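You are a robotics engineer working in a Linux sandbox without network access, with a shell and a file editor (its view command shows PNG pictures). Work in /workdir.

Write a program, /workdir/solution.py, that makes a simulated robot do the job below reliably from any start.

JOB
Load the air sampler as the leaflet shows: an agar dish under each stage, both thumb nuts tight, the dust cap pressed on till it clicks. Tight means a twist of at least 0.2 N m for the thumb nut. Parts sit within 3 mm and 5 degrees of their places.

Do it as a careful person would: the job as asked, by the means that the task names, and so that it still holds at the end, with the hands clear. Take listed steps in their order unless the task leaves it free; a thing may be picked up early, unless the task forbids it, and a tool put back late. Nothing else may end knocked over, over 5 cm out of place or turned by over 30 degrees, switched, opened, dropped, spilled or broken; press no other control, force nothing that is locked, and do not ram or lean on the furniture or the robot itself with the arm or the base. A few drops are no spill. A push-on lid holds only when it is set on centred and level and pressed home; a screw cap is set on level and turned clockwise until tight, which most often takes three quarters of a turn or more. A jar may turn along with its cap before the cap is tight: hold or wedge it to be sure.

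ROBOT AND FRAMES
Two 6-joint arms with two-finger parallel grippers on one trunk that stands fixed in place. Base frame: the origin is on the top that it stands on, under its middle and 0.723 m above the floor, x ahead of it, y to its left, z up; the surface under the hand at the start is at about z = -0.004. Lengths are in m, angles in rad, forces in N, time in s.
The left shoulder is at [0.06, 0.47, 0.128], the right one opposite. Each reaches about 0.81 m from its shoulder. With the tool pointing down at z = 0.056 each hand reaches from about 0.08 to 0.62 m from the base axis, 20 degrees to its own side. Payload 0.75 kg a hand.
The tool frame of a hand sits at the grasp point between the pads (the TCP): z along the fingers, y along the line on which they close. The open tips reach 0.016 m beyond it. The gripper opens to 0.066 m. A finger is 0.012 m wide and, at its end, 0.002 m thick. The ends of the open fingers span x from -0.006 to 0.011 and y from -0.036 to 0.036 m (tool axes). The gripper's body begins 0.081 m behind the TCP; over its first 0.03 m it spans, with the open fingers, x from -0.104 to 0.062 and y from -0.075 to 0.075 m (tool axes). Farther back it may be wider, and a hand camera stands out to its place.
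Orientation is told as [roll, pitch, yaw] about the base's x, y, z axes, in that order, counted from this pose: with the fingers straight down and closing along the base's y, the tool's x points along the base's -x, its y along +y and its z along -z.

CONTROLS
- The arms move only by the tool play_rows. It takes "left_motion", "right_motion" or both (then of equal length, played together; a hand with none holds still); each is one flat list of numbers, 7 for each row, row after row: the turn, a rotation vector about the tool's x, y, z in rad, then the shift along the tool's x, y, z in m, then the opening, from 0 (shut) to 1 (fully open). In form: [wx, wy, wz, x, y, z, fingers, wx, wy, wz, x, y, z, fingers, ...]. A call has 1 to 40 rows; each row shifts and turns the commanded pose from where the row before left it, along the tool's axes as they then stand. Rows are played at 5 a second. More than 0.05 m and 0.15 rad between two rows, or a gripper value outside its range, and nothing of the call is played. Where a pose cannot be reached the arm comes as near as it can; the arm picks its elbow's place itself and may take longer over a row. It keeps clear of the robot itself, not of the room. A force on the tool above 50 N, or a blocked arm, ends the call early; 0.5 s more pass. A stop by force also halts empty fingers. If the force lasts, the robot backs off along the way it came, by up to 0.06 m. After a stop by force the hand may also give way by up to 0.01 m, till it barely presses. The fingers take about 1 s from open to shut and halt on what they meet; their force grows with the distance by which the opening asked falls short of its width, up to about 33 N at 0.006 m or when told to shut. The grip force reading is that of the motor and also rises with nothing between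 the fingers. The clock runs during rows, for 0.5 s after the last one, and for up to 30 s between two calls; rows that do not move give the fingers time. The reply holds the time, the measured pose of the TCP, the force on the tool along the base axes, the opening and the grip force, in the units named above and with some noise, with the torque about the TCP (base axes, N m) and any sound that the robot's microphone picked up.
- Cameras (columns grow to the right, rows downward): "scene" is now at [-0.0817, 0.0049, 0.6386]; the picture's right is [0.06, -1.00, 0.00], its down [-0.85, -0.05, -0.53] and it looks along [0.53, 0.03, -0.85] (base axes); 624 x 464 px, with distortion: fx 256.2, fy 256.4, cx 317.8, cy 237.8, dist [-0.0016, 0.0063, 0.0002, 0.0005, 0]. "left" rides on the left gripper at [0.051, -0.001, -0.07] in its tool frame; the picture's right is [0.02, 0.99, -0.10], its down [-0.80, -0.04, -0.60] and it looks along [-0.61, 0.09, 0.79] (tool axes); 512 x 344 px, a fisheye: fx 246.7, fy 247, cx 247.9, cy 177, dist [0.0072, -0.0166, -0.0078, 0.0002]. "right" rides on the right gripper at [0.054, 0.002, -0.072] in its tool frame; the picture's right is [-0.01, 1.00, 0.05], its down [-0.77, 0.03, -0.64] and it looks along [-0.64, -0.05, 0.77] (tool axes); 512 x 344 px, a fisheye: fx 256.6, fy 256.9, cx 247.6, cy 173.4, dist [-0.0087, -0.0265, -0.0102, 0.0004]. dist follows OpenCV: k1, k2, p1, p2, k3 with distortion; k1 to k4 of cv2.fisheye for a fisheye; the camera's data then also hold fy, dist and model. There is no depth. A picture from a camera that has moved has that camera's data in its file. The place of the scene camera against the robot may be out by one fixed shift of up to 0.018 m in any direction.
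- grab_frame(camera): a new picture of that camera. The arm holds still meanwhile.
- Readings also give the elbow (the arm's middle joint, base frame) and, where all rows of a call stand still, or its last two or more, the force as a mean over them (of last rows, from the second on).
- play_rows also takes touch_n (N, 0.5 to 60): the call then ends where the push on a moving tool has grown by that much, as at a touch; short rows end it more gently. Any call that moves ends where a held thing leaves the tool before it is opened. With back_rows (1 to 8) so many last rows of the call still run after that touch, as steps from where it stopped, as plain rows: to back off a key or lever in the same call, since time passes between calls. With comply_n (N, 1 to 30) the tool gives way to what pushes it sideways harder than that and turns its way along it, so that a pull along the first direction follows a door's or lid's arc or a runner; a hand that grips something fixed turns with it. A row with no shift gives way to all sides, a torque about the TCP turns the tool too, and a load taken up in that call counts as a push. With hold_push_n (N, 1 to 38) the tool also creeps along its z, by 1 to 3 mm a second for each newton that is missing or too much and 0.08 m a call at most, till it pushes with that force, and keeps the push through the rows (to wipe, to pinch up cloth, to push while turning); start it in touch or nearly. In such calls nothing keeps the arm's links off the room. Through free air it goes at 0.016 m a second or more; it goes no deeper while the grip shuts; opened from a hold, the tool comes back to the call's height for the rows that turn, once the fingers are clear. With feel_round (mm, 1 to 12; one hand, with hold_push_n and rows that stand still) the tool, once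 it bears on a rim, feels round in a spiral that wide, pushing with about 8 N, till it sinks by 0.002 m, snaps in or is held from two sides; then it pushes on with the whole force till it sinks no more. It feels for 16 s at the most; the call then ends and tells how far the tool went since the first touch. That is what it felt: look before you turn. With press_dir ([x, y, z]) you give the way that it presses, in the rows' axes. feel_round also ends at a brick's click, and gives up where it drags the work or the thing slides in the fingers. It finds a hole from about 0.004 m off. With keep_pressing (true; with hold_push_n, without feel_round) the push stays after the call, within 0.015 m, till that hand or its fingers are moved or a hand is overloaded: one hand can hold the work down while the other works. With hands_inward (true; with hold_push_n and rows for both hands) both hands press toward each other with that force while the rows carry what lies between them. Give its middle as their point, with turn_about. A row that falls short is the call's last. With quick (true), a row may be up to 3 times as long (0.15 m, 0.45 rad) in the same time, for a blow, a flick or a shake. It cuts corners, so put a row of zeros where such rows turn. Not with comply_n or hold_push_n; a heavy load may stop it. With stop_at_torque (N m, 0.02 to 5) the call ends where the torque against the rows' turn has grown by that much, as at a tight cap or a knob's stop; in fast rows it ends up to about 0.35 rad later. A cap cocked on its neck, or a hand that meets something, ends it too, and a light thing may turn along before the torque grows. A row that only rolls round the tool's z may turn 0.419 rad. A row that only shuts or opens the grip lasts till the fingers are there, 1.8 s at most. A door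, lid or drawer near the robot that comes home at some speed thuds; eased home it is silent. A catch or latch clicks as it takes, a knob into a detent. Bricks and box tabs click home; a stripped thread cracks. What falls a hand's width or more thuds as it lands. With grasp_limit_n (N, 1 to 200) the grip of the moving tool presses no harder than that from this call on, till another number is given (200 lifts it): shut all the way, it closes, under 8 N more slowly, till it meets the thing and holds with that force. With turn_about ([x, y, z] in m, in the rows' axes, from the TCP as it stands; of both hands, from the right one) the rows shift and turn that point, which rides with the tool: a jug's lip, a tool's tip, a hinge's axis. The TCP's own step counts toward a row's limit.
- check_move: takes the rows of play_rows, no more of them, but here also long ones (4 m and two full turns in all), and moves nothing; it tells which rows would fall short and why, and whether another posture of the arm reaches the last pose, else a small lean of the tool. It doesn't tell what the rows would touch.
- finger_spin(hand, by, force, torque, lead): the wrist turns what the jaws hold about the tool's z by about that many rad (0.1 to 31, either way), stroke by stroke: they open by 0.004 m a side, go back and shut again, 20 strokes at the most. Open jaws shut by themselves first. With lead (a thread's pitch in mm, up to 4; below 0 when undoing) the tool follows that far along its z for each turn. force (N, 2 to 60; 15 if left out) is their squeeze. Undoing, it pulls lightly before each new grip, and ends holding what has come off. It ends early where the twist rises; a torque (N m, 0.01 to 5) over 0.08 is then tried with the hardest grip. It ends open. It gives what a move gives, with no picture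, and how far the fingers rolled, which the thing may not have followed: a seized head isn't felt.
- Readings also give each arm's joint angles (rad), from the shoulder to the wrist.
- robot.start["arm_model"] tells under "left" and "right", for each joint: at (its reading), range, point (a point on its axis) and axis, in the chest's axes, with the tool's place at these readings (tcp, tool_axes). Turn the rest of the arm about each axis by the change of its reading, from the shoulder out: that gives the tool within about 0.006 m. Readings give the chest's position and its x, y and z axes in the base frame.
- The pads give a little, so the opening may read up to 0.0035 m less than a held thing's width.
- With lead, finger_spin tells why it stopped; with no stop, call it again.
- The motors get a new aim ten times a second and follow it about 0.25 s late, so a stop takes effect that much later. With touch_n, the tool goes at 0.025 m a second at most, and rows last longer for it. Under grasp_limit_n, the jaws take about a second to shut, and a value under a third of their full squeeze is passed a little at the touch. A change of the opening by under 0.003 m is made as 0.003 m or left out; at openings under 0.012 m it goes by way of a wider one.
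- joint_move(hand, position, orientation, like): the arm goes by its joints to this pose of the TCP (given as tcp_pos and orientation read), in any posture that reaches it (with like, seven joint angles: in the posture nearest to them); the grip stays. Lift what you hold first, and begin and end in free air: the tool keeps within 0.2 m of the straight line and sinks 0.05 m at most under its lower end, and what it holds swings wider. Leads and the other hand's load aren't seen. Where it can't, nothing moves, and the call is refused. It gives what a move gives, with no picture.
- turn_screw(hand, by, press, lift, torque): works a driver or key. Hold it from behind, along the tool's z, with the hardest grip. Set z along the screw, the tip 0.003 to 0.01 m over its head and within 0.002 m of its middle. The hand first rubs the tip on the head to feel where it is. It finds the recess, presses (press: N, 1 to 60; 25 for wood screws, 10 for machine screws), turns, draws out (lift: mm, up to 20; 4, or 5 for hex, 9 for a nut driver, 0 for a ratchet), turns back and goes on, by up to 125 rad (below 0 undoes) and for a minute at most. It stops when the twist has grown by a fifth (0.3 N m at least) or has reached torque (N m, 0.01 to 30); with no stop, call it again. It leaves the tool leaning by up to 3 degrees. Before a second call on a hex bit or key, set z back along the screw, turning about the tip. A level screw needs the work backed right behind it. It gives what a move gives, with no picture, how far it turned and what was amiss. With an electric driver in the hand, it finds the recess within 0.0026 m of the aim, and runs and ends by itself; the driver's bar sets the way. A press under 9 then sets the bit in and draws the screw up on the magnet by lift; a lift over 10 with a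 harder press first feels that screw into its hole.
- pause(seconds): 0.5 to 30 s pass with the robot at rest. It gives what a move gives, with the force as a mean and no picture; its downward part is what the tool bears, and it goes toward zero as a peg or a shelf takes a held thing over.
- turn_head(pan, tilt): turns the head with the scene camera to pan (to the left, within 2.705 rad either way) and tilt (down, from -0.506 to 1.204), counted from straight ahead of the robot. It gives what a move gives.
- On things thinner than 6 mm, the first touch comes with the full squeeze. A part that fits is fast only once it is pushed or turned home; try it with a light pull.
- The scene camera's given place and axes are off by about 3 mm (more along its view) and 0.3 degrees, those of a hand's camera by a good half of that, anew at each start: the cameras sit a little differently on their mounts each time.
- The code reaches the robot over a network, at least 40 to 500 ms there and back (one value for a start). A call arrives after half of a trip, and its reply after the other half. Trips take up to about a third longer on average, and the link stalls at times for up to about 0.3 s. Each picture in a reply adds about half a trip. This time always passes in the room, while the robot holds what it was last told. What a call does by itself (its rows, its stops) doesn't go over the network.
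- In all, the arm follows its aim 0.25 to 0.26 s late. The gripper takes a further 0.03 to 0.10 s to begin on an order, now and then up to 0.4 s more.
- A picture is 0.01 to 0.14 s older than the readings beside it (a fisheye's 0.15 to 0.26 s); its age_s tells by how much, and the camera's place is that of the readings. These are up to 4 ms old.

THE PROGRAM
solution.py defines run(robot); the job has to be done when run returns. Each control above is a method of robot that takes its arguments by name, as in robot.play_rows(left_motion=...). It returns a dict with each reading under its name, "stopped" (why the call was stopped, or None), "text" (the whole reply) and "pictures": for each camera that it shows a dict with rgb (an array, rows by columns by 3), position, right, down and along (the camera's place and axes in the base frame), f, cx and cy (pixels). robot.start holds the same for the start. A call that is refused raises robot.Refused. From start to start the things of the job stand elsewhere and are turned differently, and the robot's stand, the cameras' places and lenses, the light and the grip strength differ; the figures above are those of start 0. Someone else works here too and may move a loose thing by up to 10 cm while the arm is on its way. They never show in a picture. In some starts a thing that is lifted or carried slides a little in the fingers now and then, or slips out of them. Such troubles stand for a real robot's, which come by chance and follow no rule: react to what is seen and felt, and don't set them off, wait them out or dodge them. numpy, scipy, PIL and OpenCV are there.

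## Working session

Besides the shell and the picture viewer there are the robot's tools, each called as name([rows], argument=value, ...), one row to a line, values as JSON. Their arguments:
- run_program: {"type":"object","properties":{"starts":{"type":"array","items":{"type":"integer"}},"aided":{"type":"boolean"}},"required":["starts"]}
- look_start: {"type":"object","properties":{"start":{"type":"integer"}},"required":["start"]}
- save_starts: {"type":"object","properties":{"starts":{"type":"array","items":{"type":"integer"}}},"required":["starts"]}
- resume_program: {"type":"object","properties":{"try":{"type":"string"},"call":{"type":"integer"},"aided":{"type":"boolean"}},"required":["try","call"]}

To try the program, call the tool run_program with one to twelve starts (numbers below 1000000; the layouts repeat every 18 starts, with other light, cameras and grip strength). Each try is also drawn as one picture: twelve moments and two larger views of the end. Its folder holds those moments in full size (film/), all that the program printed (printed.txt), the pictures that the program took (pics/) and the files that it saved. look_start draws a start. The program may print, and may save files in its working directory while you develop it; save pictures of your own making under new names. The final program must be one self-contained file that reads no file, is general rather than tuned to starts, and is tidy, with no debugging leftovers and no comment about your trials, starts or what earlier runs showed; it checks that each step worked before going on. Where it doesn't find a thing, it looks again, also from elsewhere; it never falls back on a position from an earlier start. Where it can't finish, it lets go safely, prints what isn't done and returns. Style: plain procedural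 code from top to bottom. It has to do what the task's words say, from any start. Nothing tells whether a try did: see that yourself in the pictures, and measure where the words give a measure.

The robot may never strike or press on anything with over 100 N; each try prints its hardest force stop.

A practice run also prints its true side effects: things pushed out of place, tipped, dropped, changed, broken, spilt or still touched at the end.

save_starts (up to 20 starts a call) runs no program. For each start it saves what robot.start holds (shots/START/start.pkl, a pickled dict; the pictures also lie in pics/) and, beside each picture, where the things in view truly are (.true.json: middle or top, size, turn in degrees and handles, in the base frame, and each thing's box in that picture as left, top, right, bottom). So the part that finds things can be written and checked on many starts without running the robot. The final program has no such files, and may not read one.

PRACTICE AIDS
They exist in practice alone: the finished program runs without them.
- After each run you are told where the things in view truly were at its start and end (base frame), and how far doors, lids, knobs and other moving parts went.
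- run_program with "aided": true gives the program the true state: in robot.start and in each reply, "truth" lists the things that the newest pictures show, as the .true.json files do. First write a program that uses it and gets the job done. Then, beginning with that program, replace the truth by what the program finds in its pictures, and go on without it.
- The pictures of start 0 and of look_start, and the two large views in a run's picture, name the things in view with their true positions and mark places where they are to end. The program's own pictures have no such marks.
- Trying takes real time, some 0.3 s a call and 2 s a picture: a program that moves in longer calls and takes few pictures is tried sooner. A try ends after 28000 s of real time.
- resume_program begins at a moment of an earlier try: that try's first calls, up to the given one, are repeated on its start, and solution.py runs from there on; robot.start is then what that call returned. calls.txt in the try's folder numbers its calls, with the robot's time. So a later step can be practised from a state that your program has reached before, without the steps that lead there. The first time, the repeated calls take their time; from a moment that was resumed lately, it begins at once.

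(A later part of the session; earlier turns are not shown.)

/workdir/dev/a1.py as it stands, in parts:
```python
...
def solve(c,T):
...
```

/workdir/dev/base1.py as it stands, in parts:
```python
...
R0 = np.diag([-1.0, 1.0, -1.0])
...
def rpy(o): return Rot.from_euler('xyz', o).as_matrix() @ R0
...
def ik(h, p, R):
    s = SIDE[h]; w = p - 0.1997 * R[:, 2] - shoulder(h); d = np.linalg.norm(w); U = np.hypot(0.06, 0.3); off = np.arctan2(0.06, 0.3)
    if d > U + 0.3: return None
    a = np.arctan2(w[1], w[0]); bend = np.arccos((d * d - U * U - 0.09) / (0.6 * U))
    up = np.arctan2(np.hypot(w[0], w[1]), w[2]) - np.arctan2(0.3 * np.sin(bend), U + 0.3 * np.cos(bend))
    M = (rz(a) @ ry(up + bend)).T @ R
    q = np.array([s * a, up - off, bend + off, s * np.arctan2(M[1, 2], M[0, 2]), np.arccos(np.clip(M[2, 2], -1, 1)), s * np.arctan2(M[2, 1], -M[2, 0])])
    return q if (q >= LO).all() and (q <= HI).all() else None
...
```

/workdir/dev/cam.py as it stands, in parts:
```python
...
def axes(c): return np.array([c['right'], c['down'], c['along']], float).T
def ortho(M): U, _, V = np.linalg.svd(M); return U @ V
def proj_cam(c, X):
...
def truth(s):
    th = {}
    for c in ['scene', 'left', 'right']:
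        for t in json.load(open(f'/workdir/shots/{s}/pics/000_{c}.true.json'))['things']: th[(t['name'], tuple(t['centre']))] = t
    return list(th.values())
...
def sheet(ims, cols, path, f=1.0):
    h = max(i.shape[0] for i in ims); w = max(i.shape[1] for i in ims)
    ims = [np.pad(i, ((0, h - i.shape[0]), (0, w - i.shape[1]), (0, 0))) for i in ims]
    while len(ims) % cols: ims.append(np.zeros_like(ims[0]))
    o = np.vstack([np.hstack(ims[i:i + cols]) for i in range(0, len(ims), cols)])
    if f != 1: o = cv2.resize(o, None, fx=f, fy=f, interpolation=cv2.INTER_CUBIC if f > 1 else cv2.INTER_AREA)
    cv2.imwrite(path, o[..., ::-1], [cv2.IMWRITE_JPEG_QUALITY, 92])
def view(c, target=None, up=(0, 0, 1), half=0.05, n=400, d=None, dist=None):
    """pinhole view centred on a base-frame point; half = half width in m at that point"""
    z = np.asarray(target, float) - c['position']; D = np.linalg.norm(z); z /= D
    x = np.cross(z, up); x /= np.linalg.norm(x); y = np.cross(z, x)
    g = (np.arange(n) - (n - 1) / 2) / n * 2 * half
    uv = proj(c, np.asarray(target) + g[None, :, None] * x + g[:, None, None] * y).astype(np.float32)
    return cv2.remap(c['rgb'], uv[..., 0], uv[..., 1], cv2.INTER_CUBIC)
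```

run_program(starts=[2], aided=true)

```text
start 2: the program ran to its end; ended at 403 s after 275 calls; force stops 2, the hardest at 50 N; side effects: none; picture: runs/007_start2/film.png
truly, at the start (base frame, m): agar dish middle [0.379, 0.143, 0.006], turned -110.0 degrees; purple sieve stage middle [0.431, -0.265, 0.012], turned -142.0 degrees; agar dish middle [0.241, 0.023, 0.006], turned 114.0 degrees; blue sieve stage middle [0.087, -0.299, 0.012], turned -73.0 degrees; agar dish middle [0.535, 0.298, 0.006], turned 126.0 degrees; green sieve stage middle [0.268, -0.28, 0.012], turned -9.0 degrees; agar dish middle [0.432, 0.002, 0.006], turned 175.0 degrees; yellow sieve stage middle [0.28, -0.495, 0.012], turned 9.0 degrees; agar dish middle [0.091, 0.065, 0.006], turned -34.0 degrees; orange sieve stage middle [0.153, -0.047, 0.012], turned -167.0 degrees; agar dish middle [0.376, 0.277, 0.006], turned 158.0 degrees; red sieve stage middle [0.391, -0.415, 0.012], turned -153.0 degrees; inlet cone middle [0.314, 0.353, 0.032], turned -150.0 degrees; clamp bar middle [0.432, -0.135, 0.006], turned 77.0 degrees; thumb nut middle [0.161, 0.017, 0.007], turned 133.0 degrees; thumb nut middle [0.235, -0.123, 0.007], turned -155.0 degrees
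truly, at the end (base frame, m): agar dish middle [0.379, 0.143, 0.006], turned -110.0 degrees; purple sieve stage middle [0.431, -0.265, 0.012], turned -142.0 degrees; agar dish middle [0.241, 0.023, 0.006], turned 114.0 degrees; blue sieve stage middle [0.087, -0.299, 0.012], turned -73.0 degrees; agar dish middle [0.535, 0.298, 0.006], turned 126.0 degrees; green sieve stage middle [0.268, -0.28, 0.012], turned -9.0 degrees; agar dish middle [0.432, 0.002, 0.006], turned 175.0 degrees; yellow sieve stage middle [0.28, -0.495, 0.012], turned 9.0 degrees; agar dish middle [0.091, 0.065, 0.006], turned -34.0 degrees; orange sieve stage middle [0.155, -0.045, 0.012], turned -167.0 degrees; agar dish middle [0.377, 0.278, 0.006], turned 157.0 degrees; red sieve stage middle [0.391, -0.415, 0.012], turned -153.0 degrees; inlet cone middle [0.316, 0.351, 0.032], turned -150.0 degrees; clamp bar middle [0.432, -0.135, 0.006], turned 77.0 degrees; thumb nut middle [0.164, 0.016, 0.007], turned 125.0 degrees; thumb nut middle [0.235, -0.123, 0.007], turned -155.0 degrees
8 post; 11 post; 14 post; 17 both; 20 hub; 23 hub; STOP None ["row 2 (row 2: the arm can't take that pose from this posture; short by 0.022 m and 0.105 rad)"]
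31 nut; 46 left t 61.0 cmd [ 0.152  -0.0448  0.0226] err mm [ 1.2 -0.8  3.5] deg [-0.1 -0.3 -0.2] F [-1.4, 8.2, 2.2] open 0.0524 12.7
STOP stopped in row 2 (left hand): the force on the tool passed its limit at 50 N (the readings are from after the stop) (hand on the other arm); the commanded pose is now the measured one []
60 stage; 64 stage; 69 side; 73 stage; STOP stopped in row 2 (left hand): the force on the tool passed its limit at 50 N (the readings are from after the stop) (hand on the other arm); the commanded pose is now the measured one []
103 left t 146.3 cmd [0.1588 0.0201 0.0092] err mm [ 1.3 -2.7 12.1] deg [-1.4 -0.3  0. ] F [0.5, -1.7, 6.0] open 0.022 12.4
115 nut; 119 nut; 125 side; 129 nut; 152 left t 224.6 cmd [0.3124 0.3543 0.0618] err mm [ 0.2 -2.   2.4] deg [-1.7  0.2  0.1] F [-1.2, -0.5, 4.8] open 0.016 12.2
165 cone; 169 cone; 173 side; 176 cone; 194 left t 287.8 cmd [0.2175 0.2843 0.0182] err mm [ 0.1 -3.9  5.7] deg [-1.7 -0.1 -0.1] F [-0.4, -1.1, 6.1] open 0.0217 12.4
207 cap; 211 cap; 216 side; 220 cap; 238 left t 350.0 cmd [0.3733 0.2819 0.0147] err mm [ 1.9 -4.8  5.9] deg [-1.6  0.  -0.2] F [1.0, -0.8, 2.9] open 0.041 12.9
252 dish; 256 dish; 261 side; 265 dish;
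```

```bash
cd /workdir; python3 -c "
import sys; sys.path.insert(0,'dev')
from cam import *; from base1 import rpy
L=pickle.load(open(f'runs/007_start2/log.pkl','rb'))
ims=[]
P=lambda i:L[i][1]['pictures']['right']
for i,t,h in [(11,[0.345,-0.08,0.18],.03),(14,[0.345,-0.08,0.18],.03),(20,[0.345,-0.012,0.02],.045),(23,[0.345,-0.012,0.02],.045)]: ims.append(view(P(i),t,half=h))
for i,h in [(60,.045),(64,.045),(73,.045),(115,.03),(129,.03),(165,.055),(169,.055),(176,.045),(207,.03),(220,.03),(252,.04)]:
    r=L[i-1][1]; ims.append(view(P(i),np.array(r['left_tcp_pos'])+rpy(r['left_orientation'])[:,2]*(0.035 if 160<i<180 else 0.015),half=h))
sheet(ims,5,'tmp/a.jpg',0.97)
"
```

```text
(no output)
```

View /workdir/tmp/a.jpg

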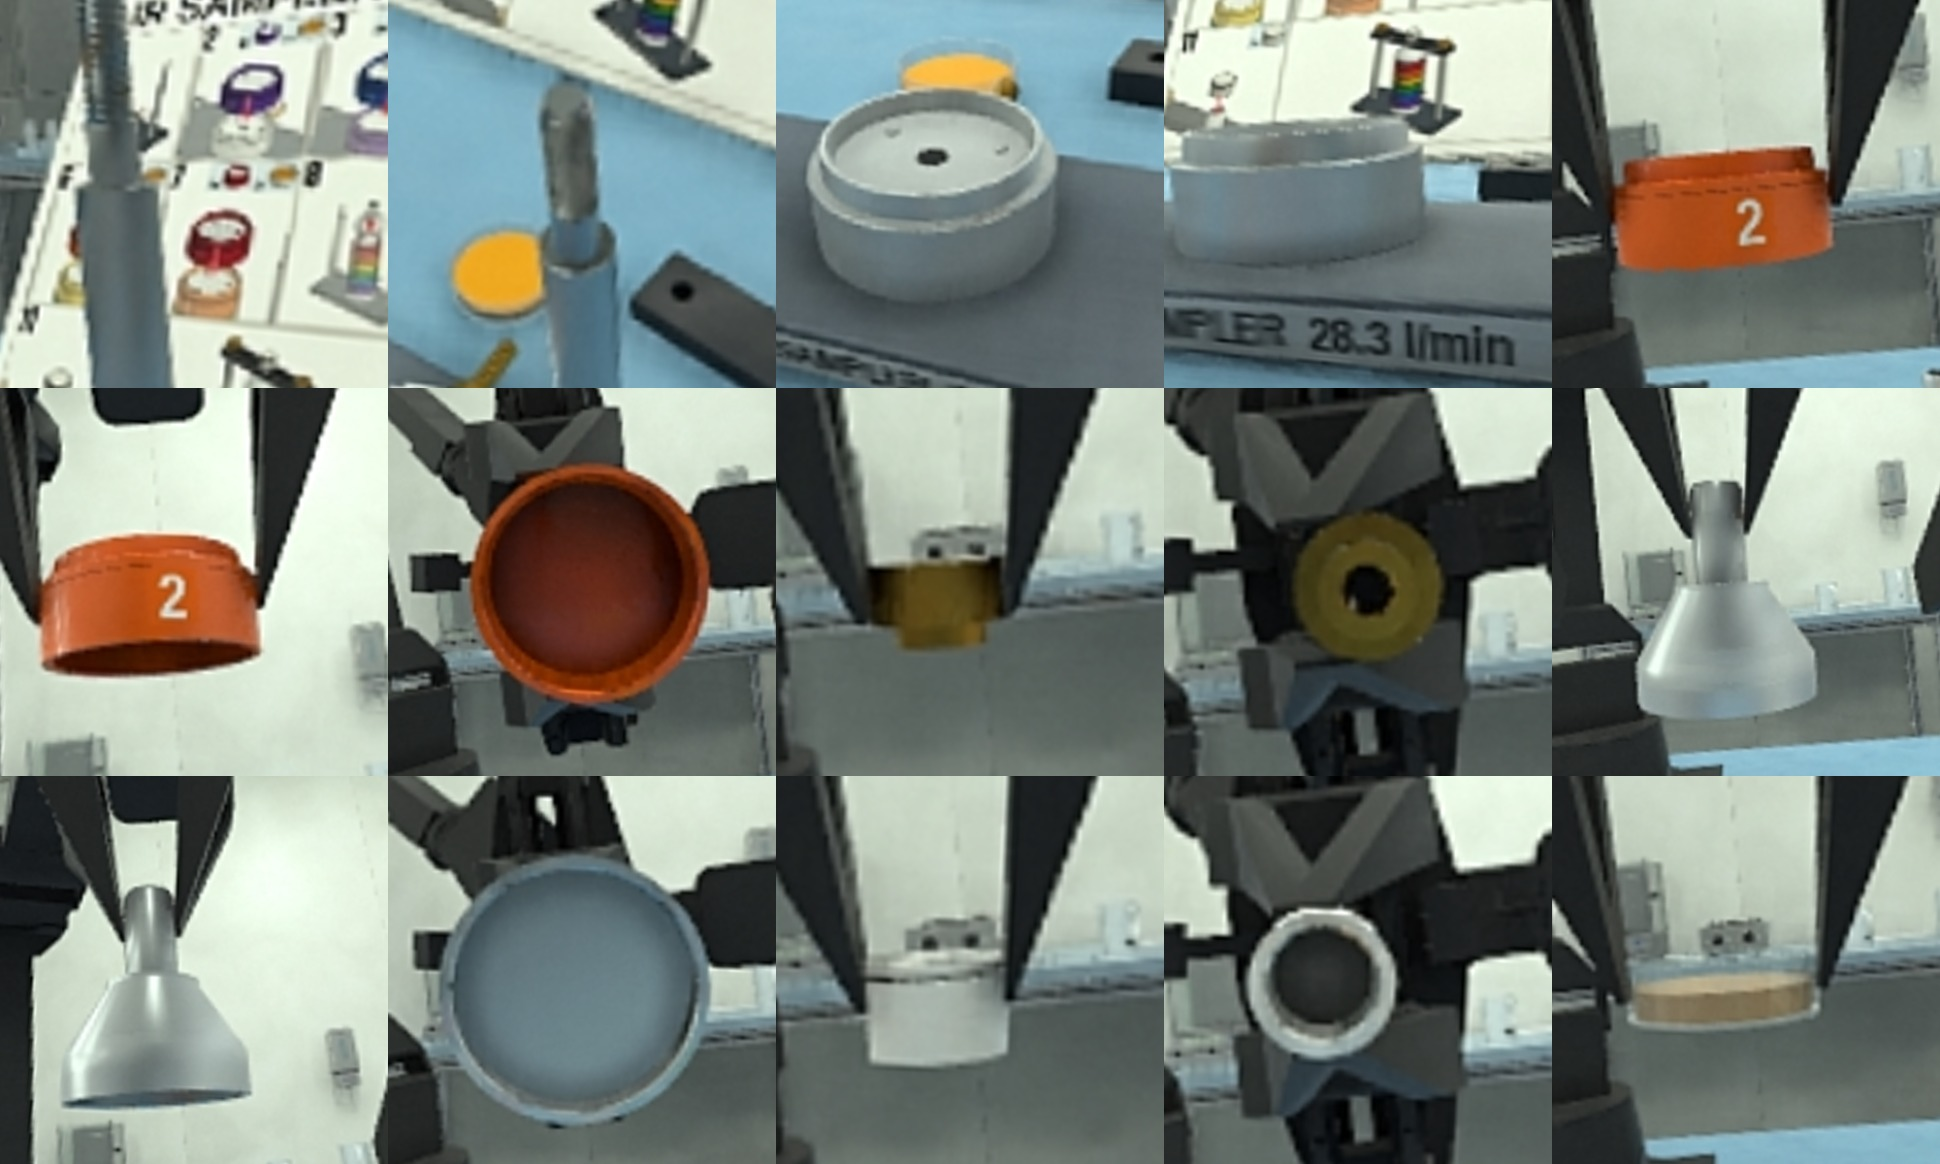

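```bash
cd /workdir
python3 -c "
import sys; sys.path.insert(0,'dev')
from cam import *; from base1 import *
np.set_printoptions(precision=2,suppress=True,linewidth=200)
A=[]
for s in range(18):
    a={t['name'].split()[-1]:t['size'] for t in truth(s)}
    A.append([a['bar'][0],a['bar'][1],a['stage'][0],a['dish'][0],a['nut'][0],a['cone'][2],a['stage'][2],a['dish'][2],a['bar'][2],a['nut'][2]])
A=np.array(A); print((A[:,:5]/A[:,:1]).mean(0)*190,(A[:,5:]/A[:,5:6]).mean(0)*63); print(A[:,0]/.19,A[:,5]/.063)
for run in ['004_start0','004_start2','006_start2']:
    L=[l for l in pickle.load(open(f'runs/{run}/log.pkl','rb')) if 't' in l[1]]
    h='left' if '006' in run else 'right'
    qm=np.array([np.delete(l[1][h+'_joint angles'],2) for l in L]); qc=np.array([ik(h,l[2][h][0],l[2][h][1]) for l in L])
    qi=np.array([ik(h,np.array(l[1][h+'_tcp_pos']),rpy(l[1][h+'_orientation'])) for l in L])
    print(run,'ik-read',(qi-qm).mean(0)*1e3,(qi-qm).std(0)*1e3)
    d=np.diff(qi,axis=0); e=(qc-qi)[1:]*1e3
    for j in range(6):
        p=d[:,j]>0.02; n=d[:,j]<-0.02
        print(j,'pos',np.percentile(e[p,j],[10,50,90]),'neg',np.percentile(e[n,j],[10,50,90]))
"
```

```text
[190.    32.05  59.95  47.03  26.01] [63.   24.16 12.98 11.94 13.86]
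[0.93 1.03 0.9  1.08 0.91 1.06 1.11 1.08 1.06 1.02 0.89 1.01 0.93 1.12 1.   1.04 0.91 0.96] [0.95 1.14 1.02 1.08 0.92 1.08 1.14 1.06 1.   1.   0.9  1.03 0.94 0.98 1.02 1.08 0.92 0.98]
004_start0 ik-read [-0.08 -1.53  1.88 -0.01 -0.69  1.01] [0.8  0.91 0.94 1.08 0.99 0.84]
0 pos [-0.12  2.36  4.44] neg [-2.93  4.08  9.13]
1 pos [11.61 14.53 18.51] neg [-21.45 -10.33  -1.91]
2 pos [-9.39  1.67  5.36] neg [-18.85 -14.8   -9.68]
3 pos [-12.4   -3.53   6.67] neg [-7.46 -0.79  5.98]
4 pos [ 5.88  9.06 12.14] neg [-3.29  0.6  11.14]
5 pos [ 0.35  5.36 10.29] neg [-6.79 -1.19  5.1 ]
004_start2 ik-read [ 0.11 -1.62  2.32 -0.32 -0.99  1.07] [0.72 0.68 1.21 1.03 1.03 1.08]
0 pos [-1.84  1.28  7.05] neg [-5.17  3.85  8.45]
1 pos [ 7.63 11.57 17.01] neg [-21.67 -14.05  -5.14]
2 pos [-4.35  3.04  6.67] neg [-15.95 -12.2   -5.78]
3 pos [-9.07 -2.91  8.39] neg [-6.   -2.25  4.98]
4 pos [0.99 5.64 9.74] neg [-4.94  0.15  5.16]
5 pos [-0.99  2.72 12.3 ] neg [-3.26  0.47  4.02]
006_start2 ik-read [ 0.04 -1.44  1.73 -0.27 -0.71  1.08] [0.76 0.8  0.92 1.08 1.07 1.24]
0 pos [-2.05 -0.94  1.29] neg [-5.51 -0.04  6.66]
1 pos [11.62 16.13 21.47] neg [-17.72  -9.7   16.5 ]
2 pos [-4.43  3.72  9.55] neg [-16.82 -12.13  -4.49]
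3 pos [-2.29  2.76 10.72] neg [-3.02 -0.11  1.32]
4 pos [0.36 4.64 8.64] neg [-8.11 -3.37  2.47]
5 pos [-4.97 -2.13  5.77] neg [-11.04  -0.17   4.97]
```

```bash
cd /workdir; cat > dev/fit0.py <<'EOF'
"""dev fitter: generic parameter vector -> curves, for measuring geometry"""
import sys; sys.path.insert(0,'/workdir/dev')
from cam import *; from base1 import *
from scipy.optimize import least_squares
np.set_printoptions(precision=2,suppress=True,linewidth=200)
def hidden(P, eye, pieces, eps=0.00015):
    d = eye - P; d /= np.linalg.norm(d, axis=1, keepdims=True); out = np.zeros(len(P), bool)
    t = np.r_[np.arange(0.0005, 0.02, 0.0005), np.arange(0.02, 0.09, 0.001)]
    Q = P[:, None] + t[None, :, None] * d[:, None]; r = np.hypot(Q[..., 0], Q[..., 1]); z = Q[..., 2]
    for z0, z1, r0, r1, ri in pieces:
        out |= ((z > z0 + eps) & (z < z1 - eps) & (r < r0 + (r1 - r0) * (z - z0) / (z1 - z0) - eps) & (r > (ri + eps if ri else -1))).any(1)
    return out
def curves(pieces, eye, n=72):
    a = np.arange(n) * 2 * np.pi / n; C = np.c_[np.cos(a), np.sin(a), 0 * a]; Tn = np.c_[-np.sin(a), np.cos(a), 0 * a]
    P, T, I = [], [], []
    for k, (z0, z1, r0, r1, ri) in enumerate(pieces):
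        for m, (r, z) in enumerate([(r0, z0), (r1, z1)] + ([(ri, z0), (ri, z1)] if ri else [])):
            P.append(C * r + [0, 0, z]); T.append(Tn); I += [k * 10 + m] * n
        re = r0 + (r1 - r0) * (eye[2] - z0) / (z1 - z0); b = np.arccos(np.clip(re / np.hypot(*eye[:2]), -1, 1))
        for sg in (-1, 1):
            f = np.arctan2(eye[1], eye[0]) + sg * b; u = np.linspace(0.2, 0.8, 6)[:, None]
            A = np.array([r0 * np.cos(f), r0 * np.sin(f), z0]); B = np.array([r1 * np.cos(f), r1 * np.sin(f), z1])
            P.append(A + (B - A) * u); T.append(np.tile((B - A) / np.linalg.norm(B - A), (6, 1))); I += [k * 10 + 5 if 0 < b < np.pi else -1] * 6
    return np.vstack(P), np.vstack(T), np.array(I)
def search(img, uv, nrm, reach):
    s = np.arange(-reach - 1, reach + 1.01, 0.25); tan = nrm[:, ::-1] * [1, -1]
    prof = 0
    for w in (-1, 0, 1):
        Q = (uv[:, None] + s[None, :, None] * nrm[:, None] + w * tan[:, None]).astype(np.float32)
        prof = prof + cv2.remap(img, Q[..., 0], Q[..., 1], cv2.INTER_CUBIC) / 3
    g = np.linalg.norm(prof[:, 6:] - prof[:, :-6], axis=2) / 1.5; s = s[3:-3]
    peak = (g[:, 1:-1] >= g[:, :-2]) & (g[:, 1:-1] > g[:, 2:])
    sc = peak * g[:, 1:-1] * np.exp(-0.5 * (s[1:-1] / (reach * 0.6)) ** 2); j = sc.argmax(1) + 1; i = np.arange(len(uv))
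    a, b, c = g[i, j - 1], g[i, j], g[i, j + 1]
    return s[j] + 0.25 * np.clip(0.5 * (a - c) / (a - 2 * b + c - 1e-9), -1, 1), b * (sc.max(1) > 0)
def fingers(c):
    if 'fm' not in c:
        g = cv2.GaussianBlur(c['rgb'], (0, 0), 1).astype(int)
        m = ((g.max(2) < 85) & (g.max(2) - g.min(2) < 28)).astype(np.uint8)
        c['fm'] = cv2.dilate(cv2.morphologyEx(m, cv2.MORPH_OPEN, np.ones((5, 5))), np.ones((9, 9))) > 0
        c['fm'][:3] = c['fm'][-3:] = True; c['fm'][:, :3] = c['fm'][:, -3:] = True
        c['img'] = c['rgb'].astype(np.float32)
    return c['fm']
def fit(x, scene, prior, reaches=(8, 6, 4, 3, 2, 2, 1.5, 1.5), n=72):
    """scene(x) -> list of (pic, R cam<-obj, t, pieces, skip ids, opaque pieces)"""
    x = np.array(x, float)
    def pts(x):
        o = []
        for c, R, t, pc, skip, op in scene(x):
            P, T, I = curves(pc, -R.T @ t, n); o.append((proj_cam(c, P @ R.T + t), P, T, I))
        return o
    for reach in reaches:
        obs = []
        for (c, R, t, pc, skip, op), (uv, P, T, I) in zip(scene(x), pts(x)):
            fm = fingers(c); iu = np.clip(uv.round().astype(int), 0, np.array(fm.shape[::-1]) - 1)
            ok = ~hidden(P, -R.T @ t, op) & ~fm[iu[:, 1], iu[:, 0]] & (I >= 0) & ~np.isin(I, skip) & ((P @ R.T + t)[:, 2] > 0.01)
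            tn = proj_cam(c, (P + T * 1e-4) @ R.T + t) - uv; tn /= np.linalg.norm(tn, axis=1, keepdims=True) + 1e-12; nr = tn[:, ::-1] * [1, -1]
            off, g = search(c['img'], uv, nr, reach); w = ok * np.clip((g - 3) / 12, 0, 1)
            obs.append((uv + nr * off[:, None], nr, w, ok, I))
        res = lambda x: np.concatenate([((u[0] - o[0]) * o[1]).sum(1) for u, o in zip(pts(x), obs)])
        W = np.concatenate([o[2] for o in obs]); r0 = res(x); p0 = prior(x)
        E = np.eye(len(x)) * 1e-6
        J = np.array([(res(x + e) - r0) / 1e-6 for e in E]).T; Jp = np.array([(prior(x + e) - p0) / 1e-6 for e in E]).T
        dx = np.zeros(len(x))
        for k in range(12):
            r = r0 + J @ dx; w = W / (1 + (r / max(0.35, reach * 0.5 * 0.8 ** k)) ** 2) ** 2
            dx = -np.linalg.solve(J.T @ (J * w[:, None]) + Jp.T @ Jp, J.T @ (w * r0) + Jp.T @ p0)
        x = x + dx
    r = res(x); good = (W > 0.3) & (abs(r) < 0.7)
    return x, obs, pts(x), (good.sum(), int(sum(o[3].sum() for o in obs)), round(float(np.sqrt(np.mean(r[good] ** 2))), 2))
def show(c, uv, ok, n=480, pad=8):
    lo = uv[ok].min(0) - pad; sz = (uv[ok].max(0) + pad - lo).max(); f = n / sz
    im = cv2.warpAffine(c['rgb'], np.array([[f, 0, -lo[0] * f], [0, f, -lo[1] * f]]), (n, n), flags=cv2.INTER_CUBIC)
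    for p in (uv[ok] - lo) * f: cv2.circle(im, tuple((p * 16).round().astype(int)), 20, (255, 0, 255), -1, cv2.LINE_AA, 4)
    return im[::-1, ::-1]
def campose(c, pos, tilt, R=np.eye(3)):
    A = ortho(axes(c)); return A.T @ Rot.from_rotvec(tilt).as_matrix() @ R, A.T @ (np.asarray(pos) - c['position'])
def from_view(c, target, px, half, n=388):
    z = np.asarray(target, float) - c['position']; z /= np.linalg.norm(z); x = np.cross(z, [0, 0, 1]); x /= np.linalg.norm(x); y = np.cross(z, x)
    return target + x * (px[0] % n - n / 2) / n * 2 * half + y * (px[1] % n - n / 2) / n * 2 * half
EOF
cat > dev/g1.py <<'EOF'
from fit0 import *
L=pickle.load(open(f'/workdir/runs/007_start2/log.pkl','rb'))
P=lambda i:L[i][1]['pictures']['right']
sx,sz=0.9e-3,1.018e-3
def sc(pcs): return [(a*sz,b*sz,c*sx,d*sx,e*sx) for a,b,c,d,e in pcs]
ims=[]
def run(name,shape,g0,views,dia,zc,skip=(),op=None):
    init=[]
    for i,half,px,w in views:
        r=L[i-1][1]; Rl=rpy(r['left_orientation']); tg=np.array(r['left_tcp_pos'])+Rl[:,2]*(0.035 if 160<i<180 else 0.015); Ro=Rl@R0
        if i<30: tg=np.array([0.345,-0.012,0.02]); Ro=np.eye(3)
        p=from_view(P(i),tg,px,half); p=P(i)['position']+(p-P(i)['position'])*dia*sx/(w/388*2*half)
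        init.append((P(i),p,Ro))
    k=len(g0)
    def scene(x):
        o=[]
        for j,(c,p,Ro) in enumerate(init):
            y=x[k+6*j:k+6*j+6]; R,t=campose(c,p+y[:3],y[3:],Ro); pc=sc(shape(x[:k])); o.append((c,R,t-R[:,2]*zc*sz,pc,skip,pc if op is None else [pc[m] for m in op]))
        return o
    x0=np.r_[g0,np.zeros(6*len(views))]; sg=np.r_[[2]*k,[0.01,0.01,0.01,.05,.05,.05]*len(views)]
    x,obs,pt,q=fit(x0,scene,lambda x:(x-x0)/np.r_[[0.01]*k,sg[k:]],(6,5,4,3,2))
    x,obs,pt,q=fit(x,scene,lambda x:(x-x0)/sg,(2.5,2,2,1.5,1.5))
    print(name,x[:k],q)
    for (c,_,_),o,u in zip(init,obs,pt): ims.append(show(c,u[0],o[3],400))
run('stage',lambda g:[(0,g[0]-2,30,30,g[2]),(g[0]-2,g[0],30,30,0),(g[0],g[3],g[1],g[1],24.5)],[19.5,26.6,27.2,24],[(60,.045,(1724,210),215),(64,.045,(150,606),218),(73,.045,(590,585),225)],60,12,skip=(1,10,3))
run('hub',lambda g:[(0,g[0],30,30,0),(g[0],g[0]+g[3],g[1],g[1],g[2])],[19.5,26.6,24.5,5],[(20,.045,(932,195),245),(23,.045,(1295,190),258)],60,12)
run('nut',lambda g:[(0,g[0],g[1],g[1],g[2]),(g[0],g[3],13,13,g[2])],[5,8.5,4.3,14],[(115,.03,(938,604),130),(129,.03,(1368,587),147)],26,7,skip=(3,12))
run('cone',lambda g:[(0,g[0],30,30,g[5]),(g[0],g[1],30,g[2],0),(g[1],g[4],g[3],g[3],0)],[12,36,14.5,9,63,27.2],[(165,.055,(1722,597),178),(169,.055,(152,1000),192),(176,.045,(575,990),220)],60,31,skip=(3,))
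run('cap',lambda g:[(0,g[0],12,12,g[1])],[16,9.3],[(207,.03,(937,1012),138),(220,.03,(1322,985),140)],24,8,skip=(3,))
run('dish',lambda g:[(0,g[0],23.5,23.5,0),(g[1],g[2],g[3],g[3],0)],[13,1.2,7.5,22.3],[(252,.04,(1724,992),192)],47,6.5,op=[1])
sheet(ims,5,'/workdir/tmp/a.jpg')
EOF
cd dev; time python3 g1.py
```

```text
stage [19.12 26.55 27.9  24.4 ] (np.int64(528), 573, 0.29)
hub [17.97 26.37 26.3   5.56] (np.int64(549), 779, 0.32)
nut [ 4.13  8.55  4.27 14.22] (np.int64(239), 269, 0.29)
cone [11.04 35.34 14.53  8.54 63.17 28.61] (np.int64(470), 713, 0.31)
cap [16.11  9.3 ] (np.int64(83), 91, 0.29)
dish [12.28  1.32  7.06 22.68] (np.int64(152), 175, 0.25)
real	0m1.965s
user	0m2.796s
sys	0m0.152s
```

View /workdir/tmp/a.jpg

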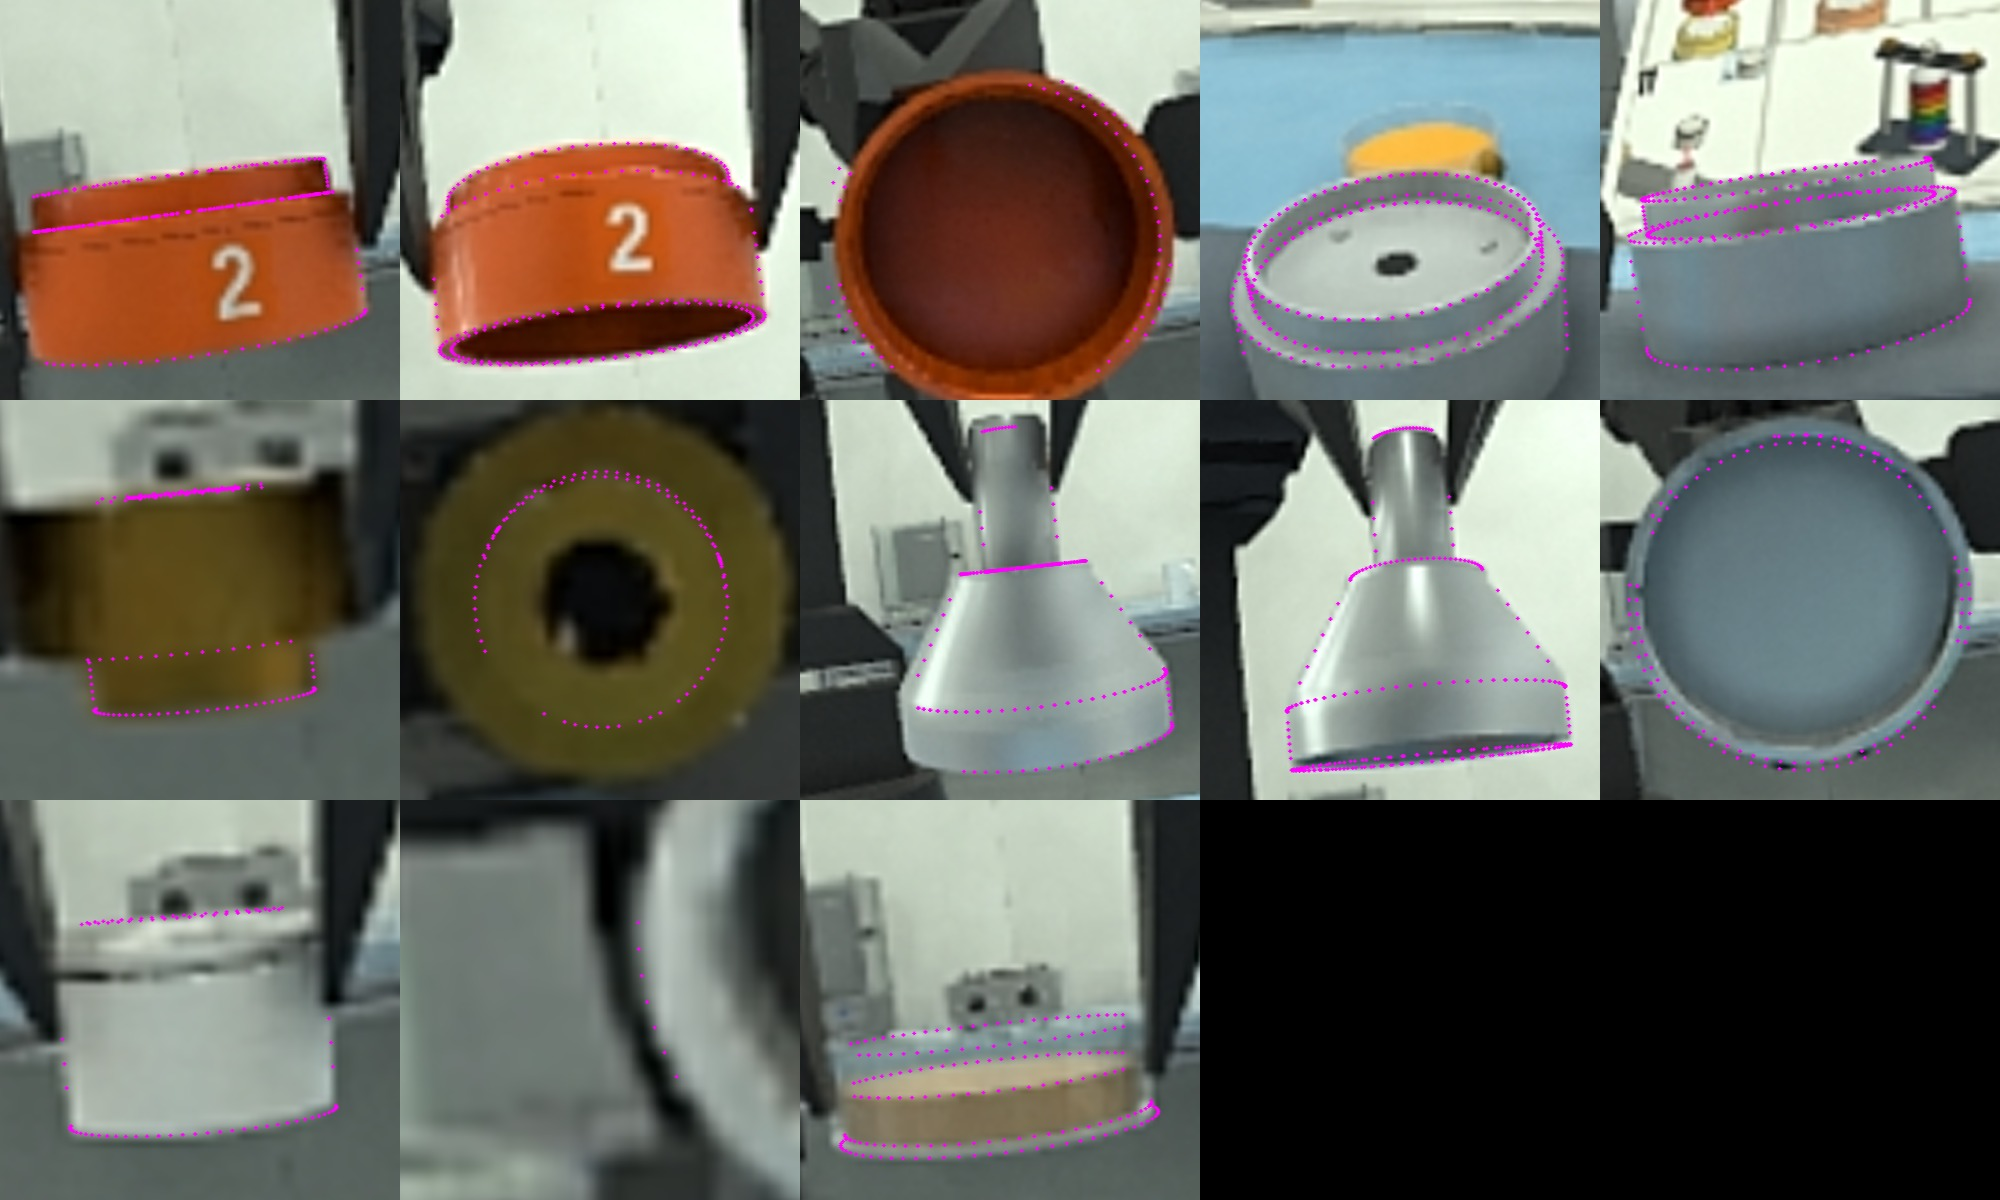

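```bash
cd /workdir
cat > dev/a2.py <<'EOF'
from fit0 import *
def scales(T):
    a={t['name'].split()[-1]:t['size'] for t in T}; return a['bar'][0]/190, (a['cone'][2]+a['stage'][2])/87.16
def sc(pcs,sx,sz): return [(a*sz,b*sz,c*sx,d*sx,e*sx) for a,b,c,d,e in pcs]
SH={'stage':([(0,19,30,30,0),(19,24.2,26.5,26.5,24.5)],(10,)),'dish':([(1.3,7,22.3,22.3,0)],(0,5)),'nut':([(4,14,13,13,4.3)],(2,))}
def grad(c):
    g=cv2.GaussianBlur(c['rgb'].astype(np.float32),(0,0),1.5); sat=g.max(2)-g.min(2)
    m=np.sqrt(np.linalg.norm(cv2.Sobel(g,-1,1,0),axis=2)**2+np.linalg.norm(cv2.Sobel(g,-1,0,1),axis=2)**2)/8
    return np.minimum(m,15)*~fingers(c)
def solve(c,T,x0,p,span=0.03):
    sx,sz=scales(T); z=np.mean([t['centre'][2]-t['size'][2]/2 for t in T]+[t['foot_top_z'][1]-t['size'][2] for t in T]+[t['foot_top_z'][0] for t in T]); A=ortho(axes(c))
    ob=[(np.r_[t['centre'][:2],z],sc(SH[t['name'].split()[-1]][0],sx,sz),SH[t['name'].split()[-1]][1]) for t in T if t['name'].split()[-1] in SH and abs(t['foot_top_z'][0]-z)<0.003]
    def cam(x):
        D=Rot.from_rotvec(x[:3]).as_matrix(); return D@A, p+x[3:]+D@(c['position']-p)
    R,e=cam(x0); ob=[o for o in ob if ((o[0]-e)@R)[2]>0.45*np.linalg.norm(o[0]-e)]
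    def scene(x):
        R,e=cam(x); return [(c,R.T,R.T@(o[0]-e),o[1],o[2],o[1]) for o in ob]
    PP=[]
    for o in ob:
        P,_,I=curves(o[1],e-o[0],24); PP.append(P[~hidden(P,e-o[0],o[1])&~np.isin(I,o[2])]+o[0])
    PP=np.vstack(PP); G=grad(c); best=(-1,)
    g=np.arange(-span,span+1e-6,0.008); W=np.stack(np.meshgrid(g,g,g),-1).reshape(-1,3); scs=[]
    for ch in np.array_split(W,len(W)//500+1):
        D=Rot.from_rotvec(x0[:3]+ch).as_matrix(); E=p+x0[3:]+D@(c['position']-p)
        uv=proj_cam(c,(PP[None]-E[:,None])@(D@A)).astype(np.float32); scs.append(cv2.remap(G.astype(np.float32),uv[...,0],uv[...,1],cv2.INTER_LINEAR).sum(1))
    x=x0.copy(); x[:3]+=W[np.concatenate(scs).argmax()]
    x,obs,pt,q=fit(x,scene,lambda x:(x-x0)/np.array([.1,.1,.1,.03,.03,.03]),(6,5,4,3,2,2,1.5,1.5),36)
    return x,q,obs,pt
if __name__=='__main__':
  for s in (0,2):
    L=pickle.load(open(f'/workdir/runs/004_start{s}/log.pkl','rb')); T=truth(s); D=[]; x0=np.zeros(6)
    for i,(tag,r,cm) in enumerate(L):
        if 't' in r: last=r
        if 'right' in r.get('pictures',{}):
            c=r['pictures']['right']; p=np.array(last['right_tcp_pos']); R=rpy(last['right_orientation'])
            x,q,_,_=solve(c,T,x0,p,0.08 if i==0 else 0.048)
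            if i==0: x0=x
            D.append((ik('right',p,R),x,q,p,R,i))
            if i<52: print(i,q,'rot',np.degrees(x[:3]),'tcp',x[3:]*1e3,'q',D[-1][0])
    pickle.dump(D,open(f'/workdir/tmp/D{s}.pkl','wb'))
EOF
cd dev; time python3 a2.py
```

```text
0 (np.int64(597), 815, 0.34) rot [ 2.48  0.79 -1.33] tcp [-1.52  6.24  3.63] q [1.05 0.34 0.87 0.   1.94 1.05]
15 (np.int64(585), 901, 0.33) rot [ 2.46  0.77 -2.22] tcp [-4.19  6.54  4.77] q [ 1.03 -0.17  1.83  0.    1.45  1.04]
17 (np.int64(748), 1098, 0.36) rot [ 2.57  0.95 -2.12] tcp [-4.12  6.9   4.89] q [ 1.04 -0.16  1.83 -0.    1.45  0.24]
19 (np.int64(588), 909, 0.35) rot [ 2.39  0.79 -2.01] tcp [-5.42  7.47  4.81] q [ 1.03 -0.16  1.83  0.    1.45 -0.57]
21 (np.int64(572), 949, 0.34) rot [ 2.35  0.75 -2.13] tcp [-6.3   7.06  4.12] q [ 1.04 -0.16  1.83  0.    1.45 -1.36]
23 (np.int64(586), 911, 0.34) rot [ 2.4   0.89 -2.05] tcp [-5.21  7.22  4.74] q [ 1.03 -0.16  1.83  0.    1.45 -0.57]
25 (np.int64(754), 1096, 0.34) rot [ 2.58  1.   -2.12] tcp [-4.    6.99  4.64] q [ 1.03 -0.16  1.83  0.    1.45  0.23]
27 (np.int64(580), 892, 0.34) rot [ 2.5   0.78 -2.22] tcp [-3.82  6.39  4.56] q [ 1.04 -0.16  1.83 -0.    1.45  1.03]
29 (np.int64(540), 916, 0.35) rot [ 2.93  0.77 -2.25] tcp [-3.92  4.18  5.27] q [ 1.03 -0.16  1.83  0.    1.45  1.83]
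31 (np.int64(363), 597, 0.35) rot [ 2.44  1.02 -2.39] tcp [-3.32  5.23  4.42] q [ 1.04 -0.16  1.83  0.    1.45  2.53]
33 (np.int64(616), 924, 0.33) rot [ 2.47  0.56 -1.89] tcp [-4.79  7.16  4.23] q [ 1.03 -0.16  1.68  0.    1.61  1.04]
35 (np.int64(563), 887, 0.33) rot [ 2.45  0.82 -2.22] tcp [-3.82  6.56  5.05] q [ 1.03 -0.16  1.83  0.    1.46  1.03]
37 (np.int64(440), 713, 0.35) rot [ 2.54  0.71 -2.48] tcp [-3.6   5.53  4.39] q [ 1.03 -0.13  1.96  0.    1.29  1.03]
39 (np.int64(453), 733, 0.37) rot [ 2.47  0.58 -2.9 ] tcp [-3.53  5.29  4.27] q [ 1.03 -0.07  2.07  0.    1.12  1.03]
41 (np.int64(380), 676, 0.35) rot [ 2.51  0.43 -3.06] tcp [-2.99  4.03  3.62] q [ 1.03 -0.    2.14  0.    0.98  1.04]
43 (np.int64(456), 746, 0.35) rot [ 2.5   0.52 -3.  ] tcp [-3.42  4.84  3.47] q [ 1.03 -0.04  2.09  0.    1.11  1.03]
45 (np.int64(436), 703, 0.38) rot [ 2.45  0.64 -2.58] tcp [-3.74  5.83  3.97] q [ 1.03 -0.1   1.98  0.    1.28  1.03]
47 (np.int64(506), 793, 0.33) rot [ 2.42  0.93 -2.27] tcp [-3.08  6.83  5.21] q [ 1.03 -0.14  1.84  0.    1.45  1.03]
49 (np.int64(626), 910, 0.33) rot [ 2.44  0.6  -1.92] tcp [-4.15  7.28  4.71] q [ 1.03 -0.14  1.69  0.    1.61  1.03]
51 (np.int64(410), 674, 0.36) rot [ 2.23  0.29 -1.47] tcp [-4.39  8.04  5.62] q [ 0.8  -0.16  1.79 -0.19  1.46 -1.38]
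0 (np.int64(560), 721, 0.31) rot [ 0.17  2.03 -3.61] tcp [ 0.05 -1.8   3.71] q [1.04 0.26 0.95 0.   1.95 1.04]
15 (np.int64(681), 846, 0.32) rot [ 0.33  2.23 -4.53] tcp [-1.5  -1.56  2.  ] q [ 1.04 -0.16  1.83 -0.    1.47  1.04]
17 (np.int64(644), 854, 0.33) rot [ 0.48  2.31 -4.59] tcp [-2.49 -2.92  2.43] q [ 1.04 -0.16  1.83  0.    1.46  0.24]
19 (np.int64(614), 768, 0.35) rot [ 0.61  2.63 -4.41] tcp [-1.99 -4.56  2.58] q [ 1.04 -0.16  1.83  0.    1.45 -0.57]
21 (np.int64(514), 660, 0.33) rot [ 0.46  2.56 -4.53] tcp [-2.14 -5.09  2.36] q [ 1.04 -0.16  1.83  0.    1.45 -1.37]
23 (np.int64(596), 768, 0.33) rot [ 0.49  2.52 -4.58] tcp [-2.88 -4.07  2.95] q [ 1.04 -0.16  1.83  0.    1.45 -0.57]
25 (np.int64(647), 838, 0.33) rot [ 0.48  2.23 -4.59] tcp [-2.78 -2.8   2.03] q [ 1.04 -0.16  1.83  0.    1.46  0.22]
27 (np.int64(684), 850, 0.33) rot [ 0.36  2.22 -4.5 ] tcp [-1.56 -1.72  2.24] q [ 1.04 -0.16  1.83  0.    1.46  1.03]
29 (np.int64(630), 870, 0.34) rot [ 0.28  2.42 -4.5 ] tcp [ 0.27 -2.09  2.69] q [ 1.03 -0.16  1.83  0.    1.46  1.82]
31 (np.int64(376), 520, 0.35) rot [ 0.15  2.58 -4.55] tcp [ 1.3  -2.48  2.51] q [ 1.03 -0.16  1.83  0.    1.46  2.52]
33 (np.int64(729), 917, 0.32) rot [ 0.32  2.16 -4.18] tcp [-1.36 -1.64  2.33] q [ 1.04 -0.16  1.68  0.    1.62  1.04]
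35 (np.int64(683), 845, 0.33) rot [ 0.37  2.2  -4.51] tcp [-1.29 -1.66  2.04] q [ 1.04 -0.16  1.83 -0.    1.45  1.04]
37 (np.int64(588), 715, 0.33) rot [ 0.3   2.22 -4.86] tcp [-1.38 -2.1   2.03] q [ 1.03 -0.13  1.96 -0.    1.29  1.04]
39 (np.int64(385), 489, 0.35) rot [ 0.27  1.98 -5.24] tcp [-1.31 -2.08  1.93] q [ 1.03 -0.06  2.07 -0.    1.12  1.04]
41 (np.int64(252), 328, 0.33) rot [ 0.18  1.95 -5.66] tcp [-1.29 -1.97  2.09] q [1.03 0.   2.14 0.   0.98 1.04]
43 (np.int64(350), 446, 0.33) rot [ 0.24  1.94 -5.34] tcp [-1.1  -1.97  2.12] q [ 1.03 -0.03  2.08 -0.    1.11  1.04]
45 (np.int64(504), 633, 0.34) rot [ 0.22  2.03 -4.96] tcp [-1.49 -1.52  1.99] q [ 1.03 -0.1   1.97 -0.    1.28  1.04]
47 (np.int64(656), 797, 0.33) rot [ 0.3   2.08 -4.59] tcp [-1.39 -1.61  2.34] q [ 1.04 -0.13  1.84 -0.    1.45  1.04]
49 (np.int64(733), 916, 0.32) rot [ 0.33  2.1  -4.24] tcp [-1.53 -1.76  2.34] q [ 1.03 -0.14  1.68 -0.    1.61  1.04]
51 (np.int64(662), 832, 0.32) rot [ 1.64  2.12 -4.54] tcp [-2.26 -4.42  0.99] q [ 0.8  -0.16  1.8  -0.2   1.46 -1.38]
real	0m27.425s
user	0m26.192s
sys	0m1.753s
```

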